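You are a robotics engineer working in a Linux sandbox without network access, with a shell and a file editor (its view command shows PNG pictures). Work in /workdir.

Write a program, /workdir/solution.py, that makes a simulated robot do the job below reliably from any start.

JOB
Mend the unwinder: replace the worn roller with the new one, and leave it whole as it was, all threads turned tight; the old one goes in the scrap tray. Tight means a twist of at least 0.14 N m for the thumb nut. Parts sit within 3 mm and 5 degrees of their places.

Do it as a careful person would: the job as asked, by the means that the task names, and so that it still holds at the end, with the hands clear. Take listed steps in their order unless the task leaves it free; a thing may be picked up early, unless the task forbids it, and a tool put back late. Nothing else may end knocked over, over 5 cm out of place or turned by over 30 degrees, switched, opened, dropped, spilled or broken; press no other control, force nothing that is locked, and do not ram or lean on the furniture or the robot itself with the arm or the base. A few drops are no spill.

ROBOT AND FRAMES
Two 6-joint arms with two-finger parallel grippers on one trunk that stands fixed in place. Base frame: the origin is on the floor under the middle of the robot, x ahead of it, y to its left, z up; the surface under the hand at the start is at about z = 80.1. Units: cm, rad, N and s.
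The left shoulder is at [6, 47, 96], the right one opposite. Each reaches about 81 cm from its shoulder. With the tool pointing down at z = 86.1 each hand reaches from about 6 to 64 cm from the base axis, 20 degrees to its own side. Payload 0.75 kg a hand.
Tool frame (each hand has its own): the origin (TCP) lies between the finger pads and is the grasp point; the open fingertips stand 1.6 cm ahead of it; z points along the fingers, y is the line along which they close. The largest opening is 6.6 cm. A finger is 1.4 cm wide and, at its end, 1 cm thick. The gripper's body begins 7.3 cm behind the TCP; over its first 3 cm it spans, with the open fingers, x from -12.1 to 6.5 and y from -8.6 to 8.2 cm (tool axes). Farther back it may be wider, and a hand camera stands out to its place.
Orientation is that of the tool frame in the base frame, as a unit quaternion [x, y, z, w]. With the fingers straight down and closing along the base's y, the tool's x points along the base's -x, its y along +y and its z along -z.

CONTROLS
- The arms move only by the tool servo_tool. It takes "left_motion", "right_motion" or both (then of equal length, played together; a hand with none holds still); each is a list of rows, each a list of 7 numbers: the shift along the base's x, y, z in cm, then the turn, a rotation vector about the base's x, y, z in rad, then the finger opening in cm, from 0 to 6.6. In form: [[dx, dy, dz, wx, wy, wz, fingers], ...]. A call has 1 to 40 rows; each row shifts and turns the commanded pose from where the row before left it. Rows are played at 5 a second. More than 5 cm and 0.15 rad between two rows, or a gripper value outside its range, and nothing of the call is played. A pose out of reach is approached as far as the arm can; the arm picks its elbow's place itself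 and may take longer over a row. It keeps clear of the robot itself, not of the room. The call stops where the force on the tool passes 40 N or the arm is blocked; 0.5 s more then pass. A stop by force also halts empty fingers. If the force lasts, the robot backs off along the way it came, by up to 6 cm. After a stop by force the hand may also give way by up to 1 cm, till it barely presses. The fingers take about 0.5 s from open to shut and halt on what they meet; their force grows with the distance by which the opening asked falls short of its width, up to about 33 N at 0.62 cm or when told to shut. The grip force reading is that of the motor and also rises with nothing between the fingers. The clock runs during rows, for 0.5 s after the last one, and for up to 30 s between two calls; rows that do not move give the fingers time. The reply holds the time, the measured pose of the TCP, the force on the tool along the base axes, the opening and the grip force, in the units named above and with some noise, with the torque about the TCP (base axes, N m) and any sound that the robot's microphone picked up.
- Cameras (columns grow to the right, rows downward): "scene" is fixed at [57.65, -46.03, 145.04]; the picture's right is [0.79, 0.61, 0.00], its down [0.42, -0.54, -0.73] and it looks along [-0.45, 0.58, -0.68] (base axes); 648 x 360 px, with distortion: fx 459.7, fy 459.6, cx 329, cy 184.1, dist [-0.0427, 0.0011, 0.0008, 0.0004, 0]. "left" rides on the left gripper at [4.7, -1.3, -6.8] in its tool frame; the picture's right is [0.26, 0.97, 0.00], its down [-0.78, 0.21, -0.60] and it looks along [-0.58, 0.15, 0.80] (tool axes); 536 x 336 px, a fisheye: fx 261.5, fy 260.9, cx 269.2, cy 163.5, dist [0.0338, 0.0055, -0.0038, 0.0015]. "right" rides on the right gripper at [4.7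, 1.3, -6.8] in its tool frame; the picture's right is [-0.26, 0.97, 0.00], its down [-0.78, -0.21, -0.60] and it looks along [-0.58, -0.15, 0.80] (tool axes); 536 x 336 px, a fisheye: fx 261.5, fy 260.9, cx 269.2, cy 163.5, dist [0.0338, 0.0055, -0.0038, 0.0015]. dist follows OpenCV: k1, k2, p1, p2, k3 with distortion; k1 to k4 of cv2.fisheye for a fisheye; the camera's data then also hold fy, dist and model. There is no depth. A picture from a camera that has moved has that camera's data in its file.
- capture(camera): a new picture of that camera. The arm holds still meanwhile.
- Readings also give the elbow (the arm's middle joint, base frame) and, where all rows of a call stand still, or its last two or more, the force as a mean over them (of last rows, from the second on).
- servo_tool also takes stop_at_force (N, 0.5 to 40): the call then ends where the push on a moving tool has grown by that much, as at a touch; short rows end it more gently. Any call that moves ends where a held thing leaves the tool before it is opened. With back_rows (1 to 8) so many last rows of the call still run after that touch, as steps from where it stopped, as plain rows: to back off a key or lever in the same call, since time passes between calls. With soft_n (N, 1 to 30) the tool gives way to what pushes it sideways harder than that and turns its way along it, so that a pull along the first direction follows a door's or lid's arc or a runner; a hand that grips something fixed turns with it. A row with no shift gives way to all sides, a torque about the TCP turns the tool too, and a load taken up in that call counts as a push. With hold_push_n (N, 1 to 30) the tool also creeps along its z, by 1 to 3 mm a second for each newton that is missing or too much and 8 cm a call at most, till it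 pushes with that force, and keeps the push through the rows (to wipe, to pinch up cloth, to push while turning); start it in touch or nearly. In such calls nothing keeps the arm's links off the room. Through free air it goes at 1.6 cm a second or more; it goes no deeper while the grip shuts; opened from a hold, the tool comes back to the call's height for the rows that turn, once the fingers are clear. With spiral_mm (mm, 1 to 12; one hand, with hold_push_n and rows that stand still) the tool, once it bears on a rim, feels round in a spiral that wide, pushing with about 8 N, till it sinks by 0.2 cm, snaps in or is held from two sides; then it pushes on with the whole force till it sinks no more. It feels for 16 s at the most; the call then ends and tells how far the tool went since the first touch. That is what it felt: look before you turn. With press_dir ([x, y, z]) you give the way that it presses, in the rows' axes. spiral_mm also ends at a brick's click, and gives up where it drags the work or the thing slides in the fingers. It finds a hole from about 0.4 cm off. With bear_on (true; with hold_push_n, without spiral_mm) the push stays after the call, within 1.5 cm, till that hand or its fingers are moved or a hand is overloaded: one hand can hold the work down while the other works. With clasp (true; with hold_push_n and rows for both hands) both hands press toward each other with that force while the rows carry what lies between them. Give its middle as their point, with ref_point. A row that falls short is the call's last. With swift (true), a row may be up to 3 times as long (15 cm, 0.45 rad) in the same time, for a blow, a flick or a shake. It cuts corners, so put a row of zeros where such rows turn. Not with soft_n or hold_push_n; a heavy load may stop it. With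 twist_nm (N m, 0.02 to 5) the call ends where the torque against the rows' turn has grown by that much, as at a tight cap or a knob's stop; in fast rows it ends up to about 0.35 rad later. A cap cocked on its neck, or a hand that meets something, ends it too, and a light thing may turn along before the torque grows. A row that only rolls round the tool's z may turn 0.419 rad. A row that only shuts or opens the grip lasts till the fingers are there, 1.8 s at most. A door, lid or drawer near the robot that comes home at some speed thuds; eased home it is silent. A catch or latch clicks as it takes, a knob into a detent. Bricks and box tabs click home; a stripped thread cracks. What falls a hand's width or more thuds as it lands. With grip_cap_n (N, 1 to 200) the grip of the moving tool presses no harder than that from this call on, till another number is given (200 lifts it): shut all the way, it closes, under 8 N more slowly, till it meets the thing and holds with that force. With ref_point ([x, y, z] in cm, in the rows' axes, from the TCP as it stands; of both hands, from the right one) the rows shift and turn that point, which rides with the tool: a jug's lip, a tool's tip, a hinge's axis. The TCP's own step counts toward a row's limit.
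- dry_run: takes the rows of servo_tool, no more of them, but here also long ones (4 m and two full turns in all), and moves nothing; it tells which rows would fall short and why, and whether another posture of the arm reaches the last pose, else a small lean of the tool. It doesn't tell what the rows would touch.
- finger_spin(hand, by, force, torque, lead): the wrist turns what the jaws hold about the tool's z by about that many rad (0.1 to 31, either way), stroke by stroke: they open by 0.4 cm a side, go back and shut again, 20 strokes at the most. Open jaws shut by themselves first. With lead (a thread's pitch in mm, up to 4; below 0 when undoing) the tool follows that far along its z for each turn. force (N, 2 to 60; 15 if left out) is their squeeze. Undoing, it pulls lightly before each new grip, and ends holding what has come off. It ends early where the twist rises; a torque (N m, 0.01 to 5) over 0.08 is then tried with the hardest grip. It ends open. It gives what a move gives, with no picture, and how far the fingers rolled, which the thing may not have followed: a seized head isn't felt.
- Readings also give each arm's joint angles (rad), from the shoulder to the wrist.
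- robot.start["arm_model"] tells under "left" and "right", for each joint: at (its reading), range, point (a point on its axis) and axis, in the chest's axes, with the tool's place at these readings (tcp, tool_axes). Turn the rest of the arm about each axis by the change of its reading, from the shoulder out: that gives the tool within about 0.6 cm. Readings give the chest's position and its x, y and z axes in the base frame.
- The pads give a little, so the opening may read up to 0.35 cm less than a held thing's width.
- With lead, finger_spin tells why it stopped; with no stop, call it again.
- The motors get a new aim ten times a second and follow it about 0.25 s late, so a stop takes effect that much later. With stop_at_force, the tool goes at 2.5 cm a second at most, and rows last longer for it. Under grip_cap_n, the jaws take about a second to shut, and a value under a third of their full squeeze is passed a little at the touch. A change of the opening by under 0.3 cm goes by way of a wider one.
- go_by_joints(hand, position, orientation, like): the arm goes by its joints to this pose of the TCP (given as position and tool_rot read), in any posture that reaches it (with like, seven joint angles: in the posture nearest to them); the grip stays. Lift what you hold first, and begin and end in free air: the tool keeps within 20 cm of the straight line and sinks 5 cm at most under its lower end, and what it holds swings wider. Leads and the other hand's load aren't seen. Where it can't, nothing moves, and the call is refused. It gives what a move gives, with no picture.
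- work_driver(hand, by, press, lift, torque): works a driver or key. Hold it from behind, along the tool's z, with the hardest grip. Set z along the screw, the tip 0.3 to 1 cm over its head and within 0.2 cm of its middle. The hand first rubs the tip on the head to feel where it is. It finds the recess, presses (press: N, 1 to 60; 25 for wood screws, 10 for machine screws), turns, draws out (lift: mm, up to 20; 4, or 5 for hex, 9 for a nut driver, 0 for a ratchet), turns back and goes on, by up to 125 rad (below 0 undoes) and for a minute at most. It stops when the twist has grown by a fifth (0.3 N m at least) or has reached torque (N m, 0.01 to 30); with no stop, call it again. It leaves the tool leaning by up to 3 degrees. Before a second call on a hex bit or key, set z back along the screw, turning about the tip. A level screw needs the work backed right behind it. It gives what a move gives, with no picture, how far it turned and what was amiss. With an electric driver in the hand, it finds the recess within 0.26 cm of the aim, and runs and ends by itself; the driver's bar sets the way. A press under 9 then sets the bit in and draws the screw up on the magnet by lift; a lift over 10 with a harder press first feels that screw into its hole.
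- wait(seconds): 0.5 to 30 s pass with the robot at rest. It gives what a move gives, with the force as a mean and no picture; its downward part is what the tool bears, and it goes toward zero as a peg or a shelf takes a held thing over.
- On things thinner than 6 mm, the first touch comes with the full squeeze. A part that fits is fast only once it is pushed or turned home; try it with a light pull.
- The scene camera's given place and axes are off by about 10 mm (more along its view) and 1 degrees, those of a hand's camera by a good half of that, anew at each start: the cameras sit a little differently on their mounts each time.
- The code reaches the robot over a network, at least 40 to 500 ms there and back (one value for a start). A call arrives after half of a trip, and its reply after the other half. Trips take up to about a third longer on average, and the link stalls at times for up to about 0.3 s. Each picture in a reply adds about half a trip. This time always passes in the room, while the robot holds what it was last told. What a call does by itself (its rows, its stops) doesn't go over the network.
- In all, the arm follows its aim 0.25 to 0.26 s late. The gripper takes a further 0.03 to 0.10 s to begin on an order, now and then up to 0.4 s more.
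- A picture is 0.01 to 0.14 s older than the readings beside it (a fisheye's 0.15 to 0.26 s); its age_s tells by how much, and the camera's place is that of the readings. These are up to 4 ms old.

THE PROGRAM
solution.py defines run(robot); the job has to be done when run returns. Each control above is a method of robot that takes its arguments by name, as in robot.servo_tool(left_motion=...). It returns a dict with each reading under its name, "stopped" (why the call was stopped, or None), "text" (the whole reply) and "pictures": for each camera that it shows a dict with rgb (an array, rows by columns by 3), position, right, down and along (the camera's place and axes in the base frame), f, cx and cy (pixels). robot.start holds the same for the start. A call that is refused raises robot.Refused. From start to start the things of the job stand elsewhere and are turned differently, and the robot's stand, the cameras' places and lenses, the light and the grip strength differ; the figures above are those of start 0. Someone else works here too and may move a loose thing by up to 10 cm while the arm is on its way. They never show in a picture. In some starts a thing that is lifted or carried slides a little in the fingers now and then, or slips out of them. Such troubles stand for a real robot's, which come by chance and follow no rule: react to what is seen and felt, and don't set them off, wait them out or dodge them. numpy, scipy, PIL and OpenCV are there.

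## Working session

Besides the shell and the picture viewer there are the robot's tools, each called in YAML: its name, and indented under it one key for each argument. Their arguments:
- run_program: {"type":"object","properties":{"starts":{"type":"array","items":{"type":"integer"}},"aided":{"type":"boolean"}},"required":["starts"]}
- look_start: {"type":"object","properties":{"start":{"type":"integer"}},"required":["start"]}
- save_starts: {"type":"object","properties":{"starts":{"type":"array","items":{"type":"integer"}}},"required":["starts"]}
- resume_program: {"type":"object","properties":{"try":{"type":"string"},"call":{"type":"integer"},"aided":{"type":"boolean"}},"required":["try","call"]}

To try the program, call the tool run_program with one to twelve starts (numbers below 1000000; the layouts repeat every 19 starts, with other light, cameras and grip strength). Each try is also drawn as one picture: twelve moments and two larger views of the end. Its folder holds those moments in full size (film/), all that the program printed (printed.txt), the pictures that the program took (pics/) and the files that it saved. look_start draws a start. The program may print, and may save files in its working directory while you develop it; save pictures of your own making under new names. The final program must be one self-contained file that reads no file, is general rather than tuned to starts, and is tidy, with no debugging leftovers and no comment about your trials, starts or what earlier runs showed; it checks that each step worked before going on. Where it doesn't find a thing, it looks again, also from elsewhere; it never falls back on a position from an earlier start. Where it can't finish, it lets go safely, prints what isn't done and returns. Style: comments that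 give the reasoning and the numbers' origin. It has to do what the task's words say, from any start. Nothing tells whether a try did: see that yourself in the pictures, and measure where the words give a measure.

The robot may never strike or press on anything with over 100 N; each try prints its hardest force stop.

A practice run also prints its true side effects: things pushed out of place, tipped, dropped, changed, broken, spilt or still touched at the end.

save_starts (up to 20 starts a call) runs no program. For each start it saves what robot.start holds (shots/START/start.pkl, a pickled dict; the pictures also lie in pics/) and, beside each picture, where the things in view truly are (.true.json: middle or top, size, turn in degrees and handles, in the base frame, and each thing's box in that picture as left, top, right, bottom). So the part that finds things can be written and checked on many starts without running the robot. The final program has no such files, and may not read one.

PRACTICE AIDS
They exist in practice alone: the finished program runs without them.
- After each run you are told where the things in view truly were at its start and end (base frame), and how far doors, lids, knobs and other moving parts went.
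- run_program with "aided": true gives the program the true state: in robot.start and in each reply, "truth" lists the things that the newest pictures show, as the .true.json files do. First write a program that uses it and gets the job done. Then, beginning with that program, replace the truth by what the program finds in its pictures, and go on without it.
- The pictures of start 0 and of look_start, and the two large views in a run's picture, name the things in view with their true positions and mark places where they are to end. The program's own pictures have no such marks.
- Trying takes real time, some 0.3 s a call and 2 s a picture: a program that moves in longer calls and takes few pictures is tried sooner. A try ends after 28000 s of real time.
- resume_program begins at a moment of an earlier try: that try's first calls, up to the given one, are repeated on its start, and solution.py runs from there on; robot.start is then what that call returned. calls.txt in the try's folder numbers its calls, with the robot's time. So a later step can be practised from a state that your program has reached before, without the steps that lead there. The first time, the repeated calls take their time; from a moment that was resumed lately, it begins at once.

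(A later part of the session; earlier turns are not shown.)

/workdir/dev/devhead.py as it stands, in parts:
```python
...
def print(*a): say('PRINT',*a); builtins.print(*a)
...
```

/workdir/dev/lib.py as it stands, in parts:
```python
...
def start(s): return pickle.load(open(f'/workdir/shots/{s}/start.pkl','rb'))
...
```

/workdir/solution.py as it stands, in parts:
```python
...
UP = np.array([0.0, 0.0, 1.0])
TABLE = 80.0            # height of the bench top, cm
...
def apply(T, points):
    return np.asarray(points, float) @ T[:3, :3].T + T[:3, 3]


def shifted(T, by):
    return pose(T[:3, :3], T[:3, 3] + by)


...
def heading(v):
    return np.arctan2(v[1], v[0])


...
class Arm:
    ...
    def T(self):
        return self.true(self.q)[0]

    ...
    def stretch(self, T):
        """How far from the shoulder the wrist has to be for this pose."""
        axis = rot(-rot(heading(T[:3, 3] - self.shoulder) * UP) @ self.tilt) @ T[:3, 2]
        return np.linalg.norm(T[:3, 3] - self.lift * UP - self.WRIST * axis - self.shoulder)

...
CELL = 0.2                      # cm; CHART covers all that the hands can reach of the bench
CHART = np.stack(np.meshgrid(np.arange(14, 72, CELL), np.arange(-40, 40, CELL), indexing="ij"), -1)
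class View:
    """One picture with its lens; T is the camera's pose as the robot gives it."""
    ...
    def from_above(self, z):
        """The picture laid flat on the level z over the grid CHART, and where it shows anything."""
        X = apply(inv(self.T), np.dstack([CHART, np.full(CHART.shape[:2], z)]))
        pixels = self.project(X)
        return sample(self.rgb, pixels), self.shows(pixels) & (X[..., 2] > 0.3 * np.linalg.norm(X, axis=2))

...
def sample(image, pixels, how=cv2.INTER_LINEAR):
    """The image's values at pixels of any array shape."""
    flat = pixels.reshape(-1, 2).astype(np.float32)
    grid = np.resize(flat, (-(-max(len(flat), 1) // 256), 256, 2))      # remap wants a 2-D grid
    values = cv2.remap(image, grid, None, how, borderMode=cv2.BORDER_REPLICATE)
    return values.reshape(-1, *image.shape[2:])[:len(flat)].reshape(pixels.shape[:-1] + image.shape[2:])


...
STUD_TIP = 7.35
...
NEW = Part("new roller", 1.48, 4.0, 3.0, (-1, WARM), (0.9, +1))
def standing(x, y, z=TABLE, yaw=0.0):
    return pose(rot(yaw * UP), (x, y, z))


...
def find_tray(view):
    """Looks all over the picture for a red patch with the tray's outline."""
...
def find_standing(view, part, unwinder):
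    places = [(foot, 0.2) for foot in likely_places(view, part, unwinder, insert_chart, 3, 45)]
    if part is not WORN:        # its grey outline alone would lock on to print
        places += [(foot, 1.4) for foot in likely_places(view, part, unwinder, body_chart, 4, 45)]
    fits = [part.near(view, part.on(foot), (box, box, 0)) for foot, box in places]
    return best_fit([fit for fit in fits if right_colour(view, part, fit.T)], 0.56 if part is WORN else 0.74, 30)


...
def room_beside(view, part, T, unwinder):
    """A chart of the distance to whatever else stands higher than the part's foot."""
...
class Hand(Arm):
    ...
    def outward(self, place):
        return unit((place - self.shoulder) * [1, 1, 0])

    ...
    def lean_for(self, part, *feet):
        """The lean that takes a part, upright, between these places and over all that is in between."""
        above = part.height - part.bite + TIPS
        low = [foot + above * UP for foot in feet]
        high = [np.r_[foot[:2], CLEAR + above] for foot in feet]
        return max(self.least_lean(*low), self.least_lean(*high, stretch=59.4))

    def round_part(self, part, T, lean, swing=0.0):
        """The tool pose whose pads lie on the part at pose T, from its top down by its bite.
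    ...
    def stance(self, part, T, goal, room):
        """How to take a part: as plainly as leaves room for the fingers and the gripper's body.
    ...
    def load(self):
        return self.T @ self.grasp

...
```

run_program:
  starts: [212,213,214,215,216,217,218,219,220,221,222,223]
  aided: false

```text
start 212: the program ran to its end; ended at 707 s after 406 calls; force stops 0; side effects: none; picture: runs/033_start212/film.png
truly, at the start (base frame, cm): new roller middle [38.8, -15.9, 82.0], turned 131.0 degrees; thumb nut middle [39.2, -3.3, 86.8], turned -90.0 degrees; worn roller middle [39.2, -3.3, 84.0], turned -90.0 degrees; scrap tray top [48.0, -14.0, 80.4], turned -90.0 degrees; unwinder middle [41.0, 1.5, 83.7], turned -90.0 degrees; scrap tray middle [48.0, -14.0, 81.2], turned -90.0 degrees; read button middle [58.2, -0.2, 81.4], slid to -0.0 (shut 0.0, open 0.4); reagent reservoir middle [62.0, -13.5, 81.5], turned -94.0 degrees; wash bottle middle [73.5, -17.4, 90.5], turned 110.0 degrees
truly, at the end (base frame, cm): new roller middle [38.9, -3.5, 84.0], turned 139.0 degrees; thumb nut middle [39.0, -3.5, 86.8], turned 18.0 degrees; worn roller middle [48.0, -13.9, 82.4], turned -105.0 degrees; scrap tray top [48.1, -13.9, 80.4], turned -90.0 degrees; scrap tray middle [48.1, -13.9, 81.2], turned -90.0 degrees; unwinder middle [40.9, 1.3, 83.7], turned -91.0 degrees; well plate lid middle [62.0, 33.8, 81.7], turned -93.0 degrees; six-well plate middle [62.0, 33.8, 81.0], turned -93.0 degrees
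truly, parts that move: read button slides from 0 (shut) to 4 (open) mm: -0 at the start, -0 to -0 on the way, -0 at the end; shaker power switch turns from 0 (shut) to 60 (open) degrees: 0 at the start, 0 to 0 on the way, 0 at the end; shaker speed dial turns from 0 (shut) to 300 (open) degrees: 0 at the start, 0 to 0 on the way, 0 at the end; labeller power switch turns from 0 (shut) to 60 (open) degrees: 60 at the start, 60 to 60 on the way, 60 at the end; shaker platform turns from 0 (shut) to 360 (open) degrees: 0 at the start, 0 to 0 on the way, 0 at the end
The nut took a twist of 0.48 N m.
Done: the new roller is on, the nut is tight and the worn roller is in the tray.

start 213: the program ran to its end; ended at 770 s after 360 calls; force stops 0; side effects: none; picture: runs/033_start213/film.png
truly, at the start (base frame, cm): new roller middle [34.2, -0.2, 82.0], turned -178.0 degrees; thumb nut middle [39.2, 6.7, 86.8], turned -90.0 degrees; worn roller middle [39.2, 6.7, 84.0], turned -90.0 degrees; scrap tray top [43.8, -7.4, 80.4], turned -86.0 degrees; unwinder middle [41.0, 11.5, 83.7], turned -90.0 degrees; scrap tray middle [43.8, -7.4, 81.2], turned -86.0 degrees; read button middle [58.2, 9.8, 81.4], slid to -0.0 (shut 0.0, open 0.4); well plate lid middle [62.0, 43.8, 81.7], turned -93.0 degrees; reagent reservoir middle [62.0, -3.5, 81.5], turned -94.0 degrees; six-well plate middle [62.0, 43.8, 81.0], turned -93.0 degrees; shaker power switch middle [77.4, 11.8, 86.1], turned to 0.0 degrees (shut 0.0, open 60.0)
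truly, at the end (base frame, cm): new roller middle [38.5, 7.0, 84.0], turned -163.0 degrees; thumb nut middle [38.5, 7.0, 86.8], turned 86.0 degrees; worn roller middle [43.7, -7.6, 82.4], turned -109.0 degrees; scrap tray top [44.1, -7.1, 80.4], turned -86.0 degrees; unwinder middle [40.6, 11.7, 83.7], turned -93.0 degrees; scrap tray middle [44.1, -7.1, 81.2], turned -86.0 degrees
truly, parts that move: read button slides from 0 (shut) to 4 (open) mm: -0 at the start, -0 to -0 on the way, -0 at the end; shaker power switch turns from 0 (shut) to 60 (open) degrees: 0 at the start, 0 to 0 on the way, 0 at the end; shaker speed dial turns from 0 (shut) to 300 (open) degrees: 0 at the start, 0 to 0 on the way, 0 at the end; labeller power switch turns from 0 (shut) to 60 (open) degrees: 60 at the start, 60 to 60 on the way, 60 at the end; shaker platform turns from 0 (shut) to 360 (open) degrees: 0 at the start, 0 to 0 on the way, 0 at the end
The nut took a twist of 0.43 N m.
Done: the new roller is on, the nut is tight and the worn roller is in the tray.

start 214: the program ran to its end; ended at 828 s after 400 calls; force stops 0; side effects: none; picture: runs/033_start214/film.png
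truly, at the start (base frame, cm): new roller middle [38.1, -3.2, 82.0], turned -170.0 degrees; thumb nut middle [39.2, 6.7, 86.8], turned -90.0 degrees; worn roller middle [39.2, 6.7, 84.0], turned -90.0 degrees; scrap tray top [48.0, -4.0, 80.4], turned -90.0 degrees; unwinder middle [41.0, 11.5, 83.7], turned -90.0 degrees; scrap tray middle [48.0, -4.0, 81.2], turned -90.0 degrees; read button middle [58.2, 9.8, 81.4], slid to -0.0 (shut 0.0, open 0.4); reagent reservoir middle [62.0, -3.5, 81.5], turned -94.0 degrees
truly, at the end (base frame, cm): new roller middle [38.9, 6.7, 84.0], turned -165.0 degrees; thumb nut middle [38.9, 6.7, 86.8], turned 50.0 degrees; worn roller middle [47.8, -4.1, 82.4], turned -90.0 degrees; scrap tray top [48.2, -4.2, 80.4], turned -90.0 degrees; unwinder middle [40.8, 11.5, 83.7], turned -91.0 degrees; scrap tray middle [48.2, -4.2, 81.2], turned -90.0 degrees; well plate lid middle [62.0, 43.8, 81.7], turned -93.0 degrees
truly, parts that move: read button slides from 0 (shut) to 4 (open) mm: -0 at the start, -0 to -0 on the way, -0 at the end; shaker power switch turns from 0 (shut) to 60 (open) degrees: 0 at the start, 0 to 0 on the way, 0 at the end; shaker speed dial turns from 0 (shut) to 300 (open) degrees: 0 at the start, 0 to 0 on the way, 0 at the end; labeller power switch turns from 0 (shut) to 60 (open) degrees: 60 at the start, 60 to 60 on the way, 60 at the end; shaker platform turns from 0 (shut) to 360 (open) degrees: 0 at the start, 0 to 0 on the way, 0 at the end
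The nut took a twist of 0.33 N m.
Done: the new roller is on, the nut is tight and the worn roller is in the tray.

start 215: the program ran to its end; ended at 766 s after 404 calls; force stops 0; side effects: none; picture: runs/033_start215/film.png
truly, at the start (base frame, cm): new roller middle [31.8, -12.7, 82.0], turned -130.0 degrees; thumb nut middle [34.2, 1.7, 86.8], turned -90.0 degrees; worn roller middle [34.2, 1.7, 84.0], turned -90.0 degrees; scrap tray top [43.0, -9.0, 80.4], turned -90.0 degrees; unwinder middle [36.0, 6.5, 83.7], turned -90.0 degrees; scrap tray middle [43.0, -9.0, 81.2], turned -90.0 degrees; read button middle [53.2, 4.8, 81.4], slid to -0.0 (shut 0.0, open 0.4); reagent reservoir middle [57.0, -8.5, 81.5], turned -94.0 degrees; wash bottle middle [68.5, -12.4, 90.5], turned 110.0 degrees; well plate lid middle [57.0, 38.8, 81.7], turned -93.0 degrees; six-well plate middle [57.0, 38.8, 81.0], turned -93.0 degrees; shaker power switch middle [72.4, 6.8, 86.1], turned to 0.0 degrees (shut 0.0, open 60.0); shaker speed dial middle [72.4, -4.6, 86.1], turned to 0.0 degrees (shut 0.0, open 300.0)
truly, at the end (base frame, cm): new roller middle [33.5, 2.1, 84.0], turned -126.0 degrees; thumb nut middle [33.5, 2.1, 86.8], turned 16.0 degrees; worn roller middle [43.0, -9.2, 82.4], turned -115.0 degrees; scrap tray top [43.2, -8.8, 80.4], turned -90.0 degrees; unwinder middle [35.6, 6.8, 83.7], turned -94.0 degrees; scrap tray middle [43.2, -8.8, 81.2], turned -90.0 degrees; well plate lid middle [57.0, 38.8, 81.7], turned -93.0 degrees; six-well plate middle [57.0, 38.8, 81.0], turned -93.0 degrees
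truly, parts that move: read button slides from 0 (shut) to 4 (open) mm: -0 at the start, -0 to -0 on the way, -0 at the end; shaker power switch turns from 0 (shut) to 60 (open) degrees: 0 at the start, 0 to 0 on the way, 0 at the end; shaker speed dial turns from 0 (shut) to 300 (open) degrees: 0 at the start, 0 to 0 on the way, 0 at the end; labeller power switch turns from 0 (shut) to 60 (open) degrees: 60 at the start, 60 to 60 on the way, 60 at the end; shaker platform turns from 0 (shut) to 360 (open) degrees: 0 at the start, 0 to 0 on the way, 0 at the end
The nut took a twist of 0.43 N m.
Done: the new roller is on, the nut is tight and the worn roller is in the tray.

start 216: the program ran to its end; ended at 793 s after 424 calls; force stops 0; side effects: none; picture: runs/033_start216/film.png
truly, at the start (base frame, cm): new roller middle [34.1, -16.2, 82.0], turned -134.0 degrees; thumb nut middle [34.2, -8.3, 86.8], turned -90.0 degrees; worn roller middle [34.2, -8.3, 84.0], turned -90.0 degrees; scrap tray top [43.0, -19.0, 80.4], turned -90.0 degrees; unwinder middle [36.0, -3.5, 83.7], turned -90.0 degrees; scrap tray middle [43.0, -19.0, 81.2], turned -90.0 degrees; read button middle [53.2, -5.2, 81.4], slid to -0.0 (shut 0.0, open 0.4); reagent reservoir middle [57.0, -18.5, 81.5], turned -94.0 degrees; well plate lid middle [57.0, 28.8, 81.7], turned -93.0 degrees; six-well plate middle [57.0, 28.8, 81.0], turned -93.0 degrees; wash bottle middle [68.5, -22.4, 90.5], turned 110.0 degrees; shaker power switch middle [72.4, -3.2, 86.1], turned to 0.0 degrees (shut 0.0, open 60.0); lab beaker middle [74.5, 6.5, 84.7], turned -90.0 degrees; twelve-well plate middle [71.8, 19.0, 81.0], turned -89.0 degrees
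truly, at the end (base frame, cm): new roller middle [34.1, -8.4, 84.0], turned -115.0 degrees; thumb nut middle [34.1, -8.4, 86.8], turned 46.0 degrees; worn roller middle [43.3, -19.0, 82.4], turned -102.0 degrees; scrap tray top [43.1, -18.9, 80.4], turned -90.0 degrees; scrap tray middle [43.1, -18.9, 81.2], turned -90.0 degrees; unwinder middle [35.9, -3.6, 83.7], turned -91.0 degrees; well plate lid middle [57.0, 28.8, 81.7], turned -93.0 degrees; labeller power switch middle [57.8, 39.9, 83.9], turned to 60.0 degrees (shut 0.0, open 60.0); six-well plate middle [57.0, 28.8, 81.0], turned -93.0 degrees; reagent reservoir middle [57.0, -18.5, 81.5], turned -94.0 degrees
truly, parts that move: read button slides from 0 (shut) to 4 (open) mm: -0 at the start, -0 to -0 on the way, -0 at the end; shaker power switch turns from 0 (shut) to 60 (open) degrees: 0 at the start, 0 to 0 on the way, 0 at the end; labeller power switch turns from 0 (shut) to 60 (open) degrees: 60 at the start, 60 to 60 on the way, 60 at the end; shaker speed dial turns from 0 (shut) to 300 (open) degrees: 0 at the start, 0 to 0 on the way, 0 at the end; shaker platform turns from 0 (shut) to 360 (open) degrees: 0 at the start, 0 to 0 on the way, 0 at the end
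the new roller isn't where it was; trying again
The nut took a twist of 0.46 N m.
Done: the new roller is on, the nut is tight and the worn roller is in the tray.

start 217: the program ran to its end; ended at 631 s after 344 calls; force stops 0; side effects: none; picture: runs/033_start217/film.png
truly, at the start (base frame, cm): new roller middle [37.5, 5.3, 82.0], turned -18.0 degrees; thumb nut middle [39.2, 11.7, 86.8], turned -90.0 degrees; worn roller middle [39.2, 11.7, 84.0], turned -90.0 degrees; scrap tray top [48.0, 1.0, 80.4], turned -90.0 degrees; unwinder middle [41.0, 16.5, 83.7], turned -90.0 degrees; scrap tray middle [48.0, 1.0, 81.2], turned -90.0 degrees; read button middle [58.2, 14.8, 81.4], slid to -0.0 (shut 0.0, open 0.4); well plate lid middle [62.0, 48.8, 81.7], turned -93.0 degrees; six-well plate middle [62.0, 48.8, 81.0], turned -93.0 degrees; reagent reservoir middle [62.0, 1.5, 81.5], turned -94.0 degrees
truly, at the end (base frame, cm): new roller middle [39.0, 11.6, 84.0], turned -4.0 degrees; thumb nut middle [39.1, 11.7, 86.8], turned 105.0 degrees; worn roller middle [48.1, 1.0, 82.4], turned -91.0 degrees; scrap tray top [48.2, 0.8, 80.4], turned -90.0 degrees; unwinder middle [40.9, 16.4, 83.7], turned -90.0 degrees; read button middle [58.2, 14.8, 81.4], slid to -0.0 (shut 0.0, open 0.4)
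truly, parts that move: read button slides from 0 (shut) to 4 (open) mm: -0 at the start, -0 to -0 on the way, -0 at the end; shaker speed dial turns from 0 (shut) to 300 (open) degrees: 0 at the start, 0 to 0 on the way, 0 at the end; shaker power switch turns from 0 (shut) to 60 (open) degrees: 0 at the start, 0 to 0 on the way, 0 at the end; labeller power switch turns from 0 (shut) to 60 (open) degrees: 60 at the start, 60 to 60 on the way, 60 at the end; shaker platform turns from 0 (shut) to 360 (open) degrees: 0 at the start, 0 to 0 on the way, 0 at the end
The nut took a twist of 0.50 N m.
Done: the new roller is on, the nut is tight and the worn roller is in the tray.

start 218: the program ran to its end; ended at 682 s after 392 calls; force stops 0; side effects: none; picture: runs/033_start218/film.png
truly, at the start (base frame, cm): new roller middle [25.1, -11.2, 82.0], turned -16.0 degrees; thumb nut middle [29.2, 1.7, 86.8], turned -90.0 degrees; worn roller middle [29.2, 1.7, 84.0], turned -90.0 degrees; scrap tray top [38.0, -9.0, 80.4], turned -90.0 degrees; unwinder middle [31.0, 6.5, 83.7], turned -90.0 degrees; read button middle [48.2, 4.8, 81.4], slid to -0.0 (shut 0.0, open 0.4); scrap tray middle [38.0, -9.0, 81.2], turned -90.0 degrees; reagent reservoir middle [52.0, -8.5, 81.5], turned -94.0 degrees; well plate lid middle [52.0, 38.8, 81.7], turned -93.0 degrees; six-well plate middle [52.0, 38.8, 81.0], turned -93.0 degrees; shaker power switch middle [67.4, 6.8, 86.1], turned to 0.0 degrees (shut 0.0, open 60.0); lab beaker middle [69.5, 16.5, 84.7], turned -90.0 degrees; wash bottle middle [63.5, -12.4, 90.5], turned 110.0 degrees; shaker speed dial middle [67.4, -4.6, 86.1], turned to 0.0 degrees (shut 0.0, open 300.0)
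truly, at the end (base frame, cm): new roller middle [28.9, 1.9, 84.0], turned -13.0 degrees; thumb nut middle [28.9, 1.8, 86.8], turned 45.0 degrees; worn roller middle [38.4, -9.0, 82.4], turned -106.0 degrees; scrap tray top [38.2, -8.7, 80.4], turned -90.0 degrees; unwinder middle [30.8, 6.6, 83.7], turned -92.0 degrees; scrap tray middle [38.2, -8.7, 81.2], turned -90.0 degrees; well plate lid middle [52.0, 38.8, 81.7], turned -93.0 degrees; six-well plate middle [52.0, 38.8, 81.0], turned -93.0 degrees; labeller power switch middle [52.8, 49.9, 83.9], turned to 60.0 degrees (shut 0.0, open 60.0); read button middle [48.2, 4.8, 81.4], slid to -0.0 (shut 0.0, open 0.4); reagent reservoir middle [52.0, -8.5, 81.5], turned -94.0 degrees
truly, parts that move: read button slides from 0 (shut) to 4 (open) mm: -0 at the start, -0 to -0 on the way, -0 at the end; shaker power switch turns from 0 (shut) to 60 (open) degrees: 0 at the start, 0 to 0 on the way, 0 at the end; shaker speed dial turns from 0 (shut) to 300 (open) degrees: 0 at the start, 0 to 0 on the way, 0 at the end; labeller power switch turns from 0 (shut) to 60 (open) degrees: 60 at the start, 60 to 60 on the way, 60 at the end; shaker platform turns from 0 (shut) to 360 (open) degrees: 0 at the start, 0 to 0 on the way, 0 at the end
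The nut took a twist of 0.36 N m.
Done: the new roller is on, the nut is tight and the worn roller is in the tray.

start 219: the program ran to its end; ended at 831 s after 426 calls; force stops 0; side effects: none; picture: runs/033_start219/film.png
truly, at the start (base frame, cm): new roller middle [31.0, -8.9, 82.0], turned -125.0 degrees; thumb nut middle [34.2, 1.7, 86.8], turned -90.0 degrees; worn roller middle [34.2, 1.7, 84.0], turned -90.0 degrees; scrap tray top [40.9, -8.1, 80.4], turned -19.0 degrees; scrap tray middle [40.9, -8.1, 81.2], turned -19.0 degrees; unwinder middle [36.0, 6.5, 83.7], turned -90.0 degrees; reagent reservoir middle [57.0, -8.5, 81.5], turned -94.0 degrees; read button middle [53.2, 4.8, 81.4], slid to -0.0 (shut 0.0, open 0.4); wash bottle middle [68.5, -12.4, 90.5], turned 110.0 degrees; shaker speed dial middle [72.4, -4.6, 86.1], turned to 0.0 degrees (shut 0.0, open 300.0)
truly, at the end (base frame, cm): new roller middle [33.7, 1.9, 84.0], turned -124.0 degrees; thumb nut middle [33.7, 1.9, 86.8], turned 46.0 degrees; worn roller middle [40.7, -7.9, 82.4], turned -102.0 degrees; scrap tray top [41.1, -7.9, 80.4], turned -19.0 degrees; unwinder middle [35.7, 6.6, 83.7], turned -92.0 degrees; scrap tray middle [41.1, -7.9, 81.2], turned -19.0 degrees; well plate lid middle [57.0, 38.8, 81.7], turned -93.0 degrees; six-well plate middle [57.0, 38.8, 81.0], turned -93.0 degrees; labeller power switch middle [57.8, 49.9, 83.9], turned to 60.0 degrees (shut 0.0, open 60.0)
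truly, parts that move: read button slides from 0 (shut) to 4 (open) mm: -0 at the start, -0 to -0 on the way, -0 at the end; shaker speed dial turns from 0 (shut) to 300 (open) degrees: 0 at the start, 0 to 0 on the way, 0 at the end; labeller power switch turns from 0 (shut) to 60 (open) degrees: 60 at the start, 60 to 60 on the way, 60 at the end; shaker power switch turns from 0 (shut) to 60 (open) degrees: 0 at the start, 0 to 0 on the way, 0 at the end; shaker platform turns from 0 (shut) to 360 (open) degrees: 0 at the start, 0 to 0 on the way, 0 at the end
The nut took a twist of 0.39 N m.
Done: the new roller is on, the nut is tight and the worn roller is in the tray.

start 220: the program ran to its end; ended at 712 s after 436 calls; force stops 0; side effects: none; picture: runs/033_start220/film.png
truly, at the start (base frame, cm): new roller middle [23.1, -6.3, 82.0], turned 100.0 degrees; thumb nut middle [29.2, 1.7, 86.8], turned -90.0 degrees; worn roller middle [29.2, 1.7, 84.0], turned -90.0 degrees; scrap tray top [33.7, -9.5, 80.4], turned 71.0 degrees; unwinder middle [31.0, 6.5, 83.7], turned -90.0 degrees; scrap tray middle [33.7, -9.5, 81.2], turned 71.0 degrees; read button middle [48.2, 4.8, 81.4], slid to -0.0 (shut 0.0, open 0.4); reagent reservoir middle [52.0, -8.5, 81.5], turned -94.0 degrees; wash bottle middle [63.5, -12.4, 90.5], turned 110.0 degrees; shaker power switch middle [67.4, 6.8, 86.1], turned to 0.0 degrees (shut 0.0, open 60.0)
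truly, at the end (base frame, cm): new roller middle [29.0, 1.8, 84.0], turned 114.0 degrees; thumb nut middle [29.0, 1.8, 86.8], turned 98.0 degrees; worn roller middle [34.0, -9.4, 82.4], turned -102.0 degrees; scrap tray top [33.8, -9.4, 80.4], turned 71.0 degrees; unwinder middle [30.9, 6.5, 83.7], turned -91.0 degrees; scrap tray middle [33.8, -9.4, 81.2], turned 71.0 degrees; well plate lid middle [52.0, 38.8, 81.7], turned -93.0 degrees; six-well plate middle [52.0, 38.8, 81.0], turned -93.0 degrees; labeller power switch middle [52.8, 49.9, 83.9], turned to 60.0 degrees (shut 0.0, open 60.0); read button middle [48.2, 4.8, 81.4], slid to -0.0 (shut 0.0, open 0.4); reagent reservoir middle [52.0, -8.5, 81.5], turned -94.0 degrees
truly, parts that move: read button slides from 0 (shut) to 4 (open) mm: -0 at the start, -0 to -0 on the way, -0 at the end; shaker power switch turns from 0 (shut) to 60 (open) degrees: 0 at the start, 0 to 0 on the way, 0 at the end; labeller power switch turns from 0 (shut) to 60 (open) degrees: 60 at the start, 60 to 60 on the way, 60 at the end; shaker speed dial turns from 0 (shut) to 300 (open) degrees: 0 at the start, 0 to 0 on the way, 0 at the end; shaker platform turns from 0 (shut) to 360 (open) degrees: 0 at the start, 0 to 0 on the way, 0 at the end
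the nut isn't where it was; trying again
The nut took a twist of 0.47 N m.
Done: the new roller is on, the nut is tight and the worn roller is in the tray.

start 221: the program ran to its end; ended at 700 s after 427 calls; force stops 0; side effects: none; picture: runs/033_start221/film.png
truly, at the start (base frame, cm): new roller middle [57.8, 11.2, 82.0], turned -165.0 degrees; thumb nut middle [44.2, 6.7, 86.8], turned -90.0 degrees; worn roller middle [44.2, 6.7, 84.0], turned -90.0 degrees; scrap tray top [44.9, -6.1, 80.4], turned -47.0 degrees; scrap tray middle [44.9, -6.1, 81.2], turned -47.0 degrees; unwinder middle [46.0, 11.5, 83.7], turned -90.0 degrees
truly, at the end (base frame, cm): new roller middle [43.4, 7.0, 84.0], turned 179.0 degrees; thumb nut middle [43.4, 7.0, 86.8], turned 38.0 degrees; worn roller middle [44.5, -6.1, 82.4], turned -98.0 degrees; scrap tray top [45.1, -6.4, 80.4], turned -47.0 degrees; unwinder middle [45.5, 11.7, 83.7], turned -94.0 degrees; scrap tray middle [45.1, -6.4, 81.2], turned -47.0 degrees
truly, parts that move: read button slides from 0 (shut) to 4 (open) mm: -0 at the start, -0 to -0 on the way, -0 at the end; shaker power switch turns from 0 (shut) to 60 (open) degrees: 0 at the start, 0 to 0 on the way, 0 at the end; shaker speed dial turns from 0 (shut) to 300 (open) degrees: 0 at the start, 0 to 0 on the way, 0 at the end; labeller power switch turns from 0 (shut) to 60 (open) degrees: 60 at the start, 60 to 60 on the way, 60 at the end; shaker platform turns from 0 (shut) to 360 (open) degrees: 0 at the start, 0 to 0 on the way, 0 at the end; shaker eccentric turns from 0 (shut) to 360 (open) degrees: -0 at the start, -0 to -0 on the way, -0 at the end
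The nut took a twist of 0.37 N m.
Done: the new roller is on, the nut is tight and the worn roller is in the tray.

start 222: the program ran to its end; ended at 711 s after 405 calls; force stops 0; side effects: none; picture: runs/033_start222/film.png
truly, at the start (base frame, cm): new roller middle [24.8, -10.1, 82.0], turned -14.0 degrees; thumb nut middle [29.2, 1.7, 86.8], turned -90.0 degrees; worn roller middle [29.2, 1.7, 84.0], turned -90.0 degrees; scrap tray top [38.0, -9.0, 80.4], turned -90.0 degrees; unwinder middle [31.0, 6.5, 83.7], turned -90.0 degrees; scrap tray middle [38.0, -9.0, 81.2], turned -90.0 degrees; reagent reservoir middle [52.0, -8.5, 81.5], turned -94.0 degrees; read button middle [48.2, 4.8, 81.4], slid to -0.0 (shut 0.0, open 0.4); wash bottle middle [63.5, -12.4, 90.5], turned 110.0 degrees; shaker speed dial middle [67.4, -4.6, 86.1], turned to 0.0 degrees (shut 0.0, open 300.0); well plate lid middle [52.0, 38.8, 81.7], turned -93.0 degrees
truly, at the end (base frame, cm): new roller middle [29.0, 1.8, 84.0], turned -12.0 degrees; thumb nut middle [29.0, 1.7, 86.8], turned 101.0 degrees; worn roller middle [38.3, -8.9, 82.4], turned -105.0 degrees; scrap tray top [38.2, -8.8, 80.4], turned -90.0 degrees; unwinder middle [30.9, 6.5, 83.7], turned -91.0 degrees; scrap tray middle [38.2, -8.8, 81.2], turned -90.0 degrees; well plate lid middle [52.0, 38.8, 81.7], turned -93.0 degrees; six-well plate middle [52.0, 38.8, 81.0], turned -93.0 degrees; labeller power switch middle [52.8, 49.9, 83.9], turned to 60.0 degrees (shut 0.0, open 60.0); read button middle [48.2, 4.8, 81.4], slid to -0.0 (shut 0.0, open 0.4); reagent reservoir middle [52.0, -8.5, 81.5], turned -94.0 degrees
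truly, parts that move: read button slides from 0 (shut) to 4 (open) mm: -0 at the start, -0 to -0 on the way, -0 at the end; shaker speed dial turns from 0 (shut) to 300 (open) degrees: 0 at the start, 0 to 0 on the way, 0 at the end; labeller power switch turns from 0 (shut) to 60 (open) degrees: 60 at the start, 60 to 60 on the way, 60 at the end; shaker power switch turns from 0 (shut) to 60 (open) degrees: 0 at the start, 0 to 0 on the way, 0 at the end; shaker platform turns from 0 (shut) to 360 (open) degrees: 0 at the start, 0 to 0 on the way, 0 at the end
the nut isn't where it was; trying again
The nut took a twist of 0.40 N m.
Done: the new roller is on, the nut is tight and the worn roller is in the tray.

start 223: the program ran to its end; ended at 811 s after 414 calls; force stops 0; side effects: none; picture: runs/033_start223/film.png
truly, at the start (base frame, cm): new roller middle [35.4, 0.2, 82.0], turned 19.0 degrees; thumb nut middle [39.2, 11.7, 86.8], turned -90.0 degrees; worn roller middle [39.2, 11.7, 84.0], turned -90.0 degrees; scrap tray top [48.0, 1.0, 80.4], turned -90.0 degrees; scrap tray middle [48.0, 1.0, 81.2], turned -90.0 degrees; unwinder middle [41.0, 16.5, 83.7], turned -90.0 degrees; reagent reservoir middle [62.0, 1.5, 81.5], turned -94.0 degrees; read button middle [58.2, 14.8, 81.4], slid to -0.0 (shut 0.0, open 0.4); wash bottle middle [73.5, -2.4, 90.5], turned 110.0 degrees
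truly, at the end (base frame, cm): new roller middle [39.2, 11.6, 84.0], turned -31.0 degrees; thumb nut middle [39.3, 11.6, 86.8], turned 74.0 degrees; worn roller middle [50.1, -0.7, 82.4], turned -113.0 degrees; scrap tray top [50.1, -1.8, 80.4], turned -119.0 degrees; unwinder middle [41.0, 16.4, 83.7], turned -89.0 degrees; read button middle [58.2, 14.8, 81.4], slid to -0.0 (shut 0.0, open 0.4)
truly, parts that move: read button slides from 0 (shut) to 4 (open) mm: -0 at the start, -0 to -0 on the way, -0 at the end; shaker power switch turns from 0 (shut) to 60 (open) degrees: 0 at the start, 0 to 0 on the way, 0 at the end; shaker speed dial turns from 0 (shut) to 300 (open) degrees: 0 at the start, 0 to 0 on the way, 0 at the end; labeller power switch turns from 0 (shut) to 60 (open) degrees: 60 at the start, 60 to 60 on the way, 60 at the end; shaker platform turns from 0 (shut) to 360 (open) degrees: 0 at the start, 0 to 0 on the way, 0 at the end
the new roller isn't where it was; trying again
The nut took a twist of 0.44 N m.
Done: the new roller is on, the nut is tight and the worn roller is in the tray.
```

```bash
cd /workdir; ls runs/033_start223/pics | grep png | tr '\n' ' ' | cut -c1-1500; echo; ls runs/033_start223/film; sed -n '150,300p' runs/033_start223/calls.txt | cut -c1-110 | grep -n capture | awk '{printf "%s | ", $0}' | cut -c1-3000
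```

```text
000_left.png 000_right.png 000_scene.png 004_scene.png 008_left.png 012_left.png 013_left.png 015_left.png 018_left.png 028_left.png 039_left.png 050_left.png 061_left.png 071_left.png 082_left.png 089_left.png 092_left.png 097_left.png 099_left.png 105_left.png 107_left.png 109_left.png 112_left.png 114_left.png 123_scene.png 126_left.png 130_left.png 133_left.png 135_left.png 139_left.png 141_left.png 144_left.png 147_left.png 149_left.png 158_left.png 161_left.png 164_scene.png 167_left.png 175_left.png 180_left.png 184_left.png 187_left.png 199_left.png 218_left.png 238_left.png 240_left.png 243_left.png 248_left.png 250_left.png 258_left.png 261_left.png 264_left.png 267_left.png 270_left.png 272_left.png 274_left.png 277_left.png 283_left.png 289_left.png 291_left.png 297_left.png 298_left.png 300_left.png 304_left.png 314_left.png 324_left.png 334_left.png 348_left.png 357_left.png 406_left.png 449_left.png 454_left.png 458_left.png 460_scene.png 463_left.png 

00_0s.png
01_41s.png
02_78s.png
03_101s.png
04_152s.png
05_221s.png
06_298s.png
07_392s.png
08_541s.png
09_637s.png
10_747s.png
11_811s.png
1:150 334.2 s capture | 4:153 339.3 s capture | 15:164 357.5 s capture | 33:182 378.9 s capture | 52:201 400.6 s capture | 54:203 405.9 s capture | 57:206 412.4 s capture | 61:210 417.5 s capture | 63:212 423.0 s capture | 70:219 438.6 s capture | 73:222 442.3 s capture | 76:225 448.9 s capture | 79:228 456.5 s capture | 81:230 459.9 s capture | 83:232 461.7 s capture | 85:234 467.2 s capture | 88:237 473.5 s capture | 94:243 480.8 s capture | 99:248 485.7 s capture | 101:250 489.8 s capture | 107:256 500.1 s capture | 108:257 500.7 s capture | 110:259 504.0 s capture | 114:263 509.4 s capture | 123:272 535.3 s capture | 132:281 560.4 s capture | 141:290 583.3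 s capture | 
```

View /workdir/runs/033_start223/film.png

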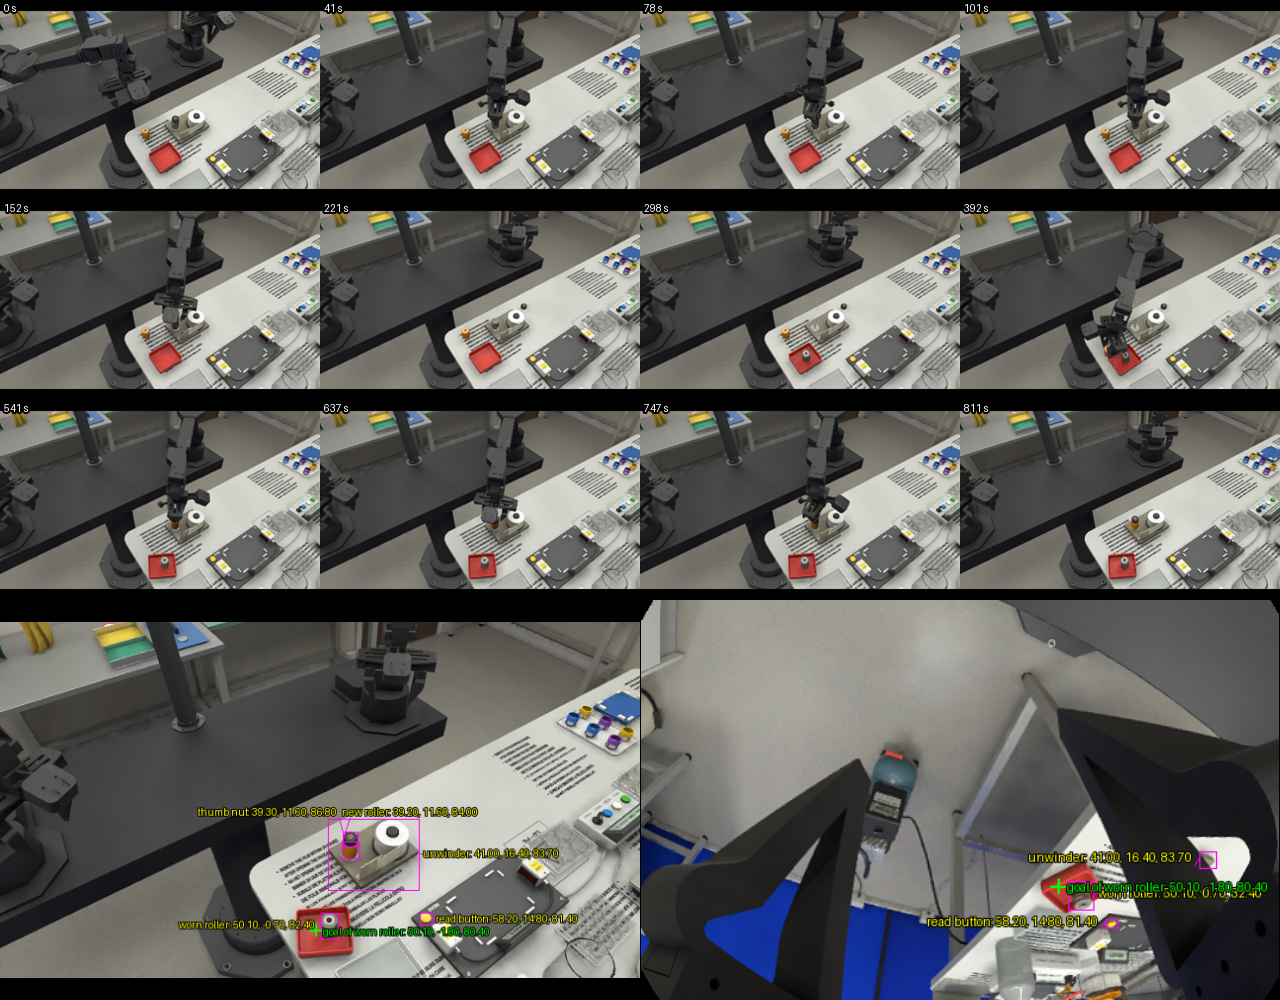

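```bash
cd /workdir; python3 - <<'EOF'
from PIL import Image, ImageDraw
names=['175_left','180_left','184_left','187_left','199_left','218_left','238_left','240_left','243_left']
W,H=536,336
m=Image.new('RGB',(3*W,3*H))
for i,n in enumerate(names):
    im=Image.open(f'runs/033_start223/pics/{n}.png').convert('RGB').resize((W,H)); ImageDraw.Draw(im).text((4,4),n,fill=(255,255,0)); m.paste(im,((i%3)*W,(i//3)*H))
m.save('view/a.png')
EOF
sed -n '143,212p' runs/033_start223/calls.txt | cut -c1-60 | awk '{printf "%s | ", $0}'; cat runs/033_start223/pics/218_left.json | head -c 600
```

```text
143 320.4 s servo_tool | 144 323.9 s servo_tool | 145 324.9 s go_by_joints | 146 328.6 s servo_tool | 147 328.9 s capture | 148 330.2 s go_by_joints | 149 333.9 s servo_tool | 150 334.2 s capture | 151 336.1 s go_by_joints | 152 339.0 s servo_tool | 153 339.3 s capture | 154 345.2 s servo_tool | 155 348.5 s servo_tool | 156 349.6 s go_by_joints | 157 350.6 s go_by_joints | 158 351.7 s go_by_joints | 159 352.8 s go_by_joints | 160 353.9 s go_by_joints | 161 355.0 s go_by_joints | 162 356.1 s go_by_joints | 163 357.2 s go_by_joints | 164 357.5 s capture | 165 361.2 s servo_tool | 166 362.3 s go_by_joints | 167 363.4 s go_by_joints | 168 364.5 s go_by_joints | 169 365.5 s go_by_joints | 170 366.6 s go_by_joints | 171 367.7 s go_by_joints | 172 368.9 s go_by_joints | 173 369.9 s go_by_joints | 174 371.0 s go_by_joints | 175 372.1 s go_by_joints | 176 373.2 s go_by_joints | 177 374.3 s go_by_joints | 178 375.4 s go_by_joints | 179 376.5 s go_by_joints | 180 377.5 s go_by_joints | 181 378.6 s go_by_joints | 182 378.9 s capture | 183 381.8 s servo_tool | 184 382.8 s go_by_joints | 185 383.9 s go_by_joints | 186 384.9 s go_by_joints | 187 386.0 s go_by_joints | 188 387.1 s go_by_joints | 189 388.2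 s go_by_joints | 190 389.2 s go_by_joints | 191 390.3 s go_by_joints | 192 391.4 s go_by_joints | 193 392.4 s go_by_joints | 194 393.5 s go_by_joints | 195 394.5 s go_by_joints | 196 395.6 s go_by_joints | 197 396.7 s go_by_joints | 198 397.8 s go_by_joints | 199 398.9 s go_by_joints | 200 400.3 s servo_tool | 201 400.6 s capture | 202 405.5 s servo_tool | 203 405.9 s capture | 204 407.1 s go_by_joints | 205 412.1 s servo_tool | 206 412.4 s capture | 207 414.9 s servo_tool | 208 416.0 s go_by_joints | 209 417.1 s go_by_joints | 210 417.5 s capture | 211 422.7 s servo_tool | 212 423.0 s capture | {"position": [42.68, 3.78, 88.93], "right": [0.9874, 0.1142, -0.1092], "down": [0.1523, -0.5041, 0.8501], "along": [0.042, -0.8561, -0.5151], "f": 261.5, "cx": 269.2, "cy": 163.5, "fy": 260.9, "dist": [0.0338, 0.0055, -0.0038, 0.0015], "model": "fisheye", "age_s": 0.2}
```

View /workdir/view/a.png

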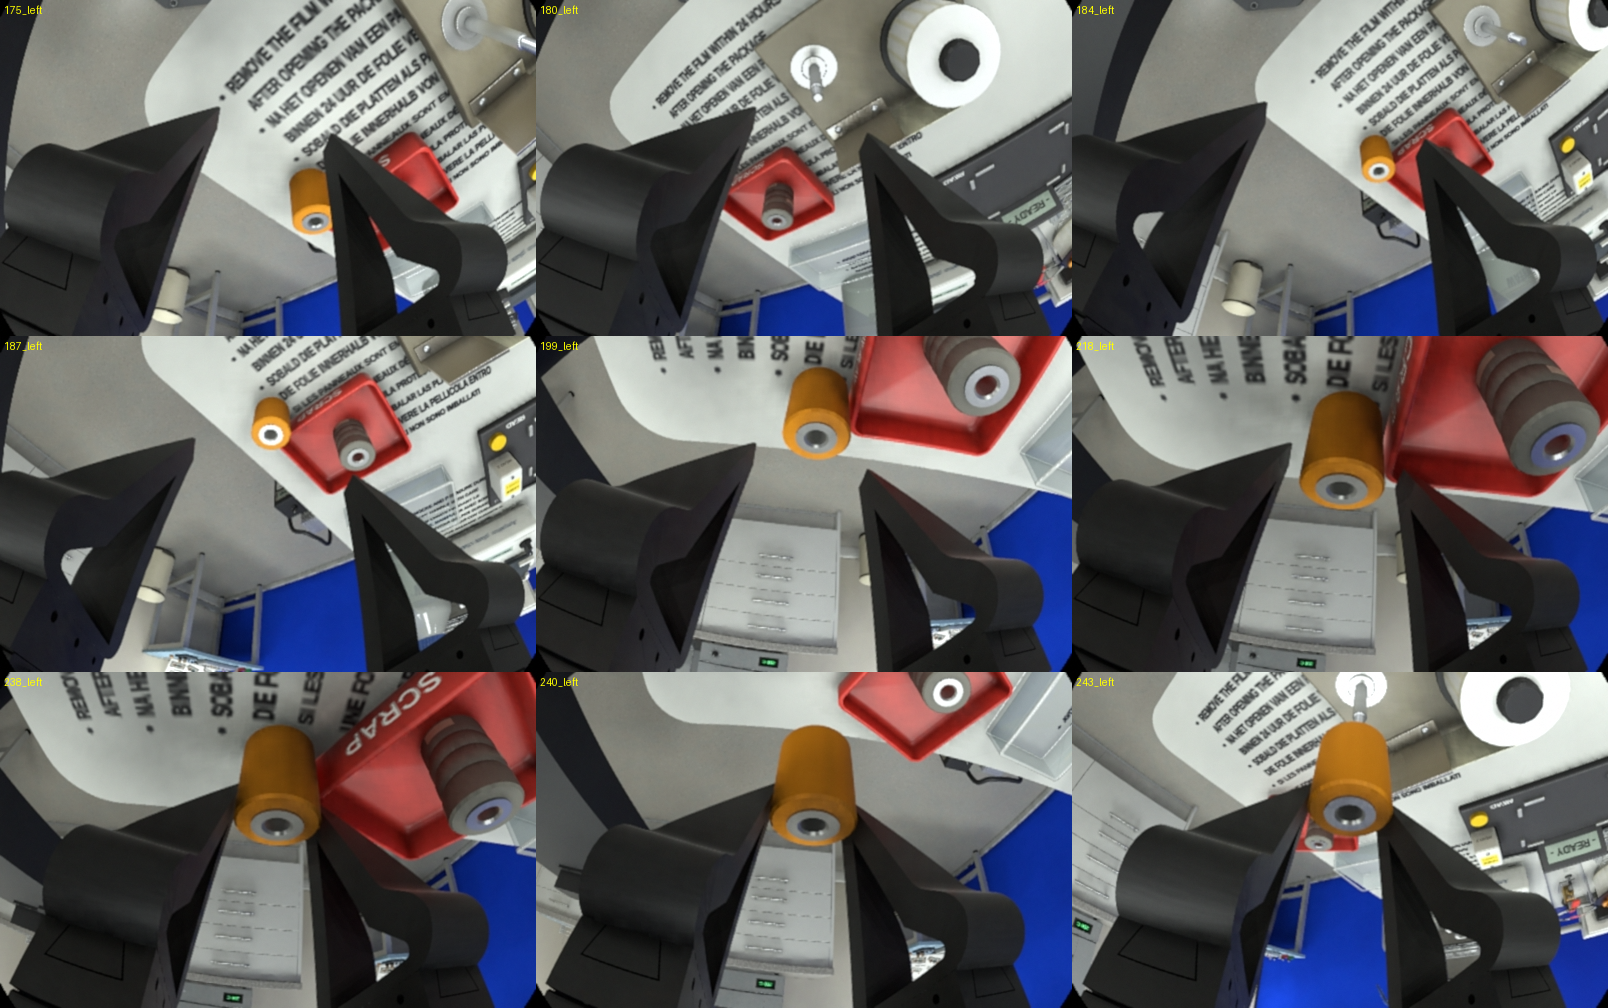

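```bash
cd /workdir; ls shots | tr '\n' ' '; cat > dev/t23.py <<'EOF'
import sys,pickle,json; sys.path.insert(0,'/workdir')
import numpy as np
from PIL import Image
from solution import *
np.set_printoptions(precision=2,suppress=True,linewidth=200)
def pic(p):
    d=json.load(open(p+'.json')); d['rgb']=np.array(Image.open(p+'.png').convert('RGB')); return d
class R: pass
r=R(); r.start=pickle.load(open('shots/14/start.pkl','rb'))
hands=[Hand(r,s) for s in ('left','right')]
print([h.shoulder for h in hands])
v=View(pic('runs/033_start223/pics/187_left'))
unw=standing(39.2,11.7,80,0)
f=find_standing(v,NEW,unw); t=find_tray(v); print(f.T[:3,3],f.match,t.T[:3,3],np.degrees(heading(t.T[:3,0])))
room=room_beside(v,NEW,f.T,unw)
i,j=((f.T[:2,3]-CHART[0,0])/CELL).astype(int)
rgb,_=v.from_above(TABLE)
crop=lambda a:a[i-50:i+50,j-50:j+50]
im=np.hstack([np.clip(crop(rgb)*230,0,255),np.dstack([np.clip(crop(room)*80,0,255)]*3)]).astype(np.uint8)
Image.fromarray(im).resize((800,400),0).save('view/a.png')
for h in hands:
    h.unwinder=unw
    print(h.side,h.lean_for(NEW,np.r_[f.T[:2,3],80],unw[:3,3]+STUD_TIP*UP),h.stance(NEW,f.T,unw[:3,3]+STUD_TIP*UP,room)[1:],np.degrees(heading(h.outward(f.T[:3,3]))))
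    for sw in np.arange(-1.5,1.51,0.3):
        for lean in np.arange(0,1,0.02):
            tool=h.round_part(NEW,f.T,lean,sw)
            if h.stretch(tool)<58.5 and h.stretch(shifted(tool,9.5*UP))<59.4:
                fg=apply(tool,[[0,s*2.9,1.0] for s in (-1,1)]); print('  ',round(sw,1),round(lean,2),sample(room,(fg[:,1::-1]-CHART[0,0,::-1])/CELL)); break
EOF
python3 dev/t23.py
```

```text
0 1 10 11 12 13 14 15 16 17 18 2 3 4 5 6 7 8 9 [array([ 6.02, 47.01, 96.01]), array([  6.  , -46.99,  96.01])]
[42.57 -3.5  83.77] 0.9487179487179487 [47.75  0.5  79.94] 93.15957569475873
left 0.26 (np.float64(0.36), np.float64(-0.7500000000000004)) -54.105294549244
   -1.2 0.96 [3.81 2.32]
   -0.9 0.42 [4.11 1.5 ]
   -0.6 0.32 [4.56 0.76]
   -0.3 0.28 [4.11 0.04]
   0.0 0.26 [3.39 0.  ]
   0.3 0.28 [2.67 0.  ]
   0.6 0.32 [2.25 0.  ]
   0.9 0.42 [2.16 0.03]
   1.2 0.96 [2.46 0.46]
right 0.54 (np.float64(0.54), np.float64(-8.881784197001252e-16)) 49.940246722051846
   -1.5 0.0 [2.83 0.  ]
   -1.2 0.0 [2.33 0.  ]
   -0.9 0.0 [2.17 0.36]
   -0.6 0.0 [2.28 1.23]
   -0.3 0.0 [2.63 2.07]
   0.0 0.0 [2.06 2.87]
   0.3 0.0 [1.52 3.59]
   0.6 0.0 [0.83 4.18]
   0.9 0.0 [0.15 4.6 ]
   1.2 0.0 [0.   3.88]
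   1.5 0.0 [0.   3.17]
```

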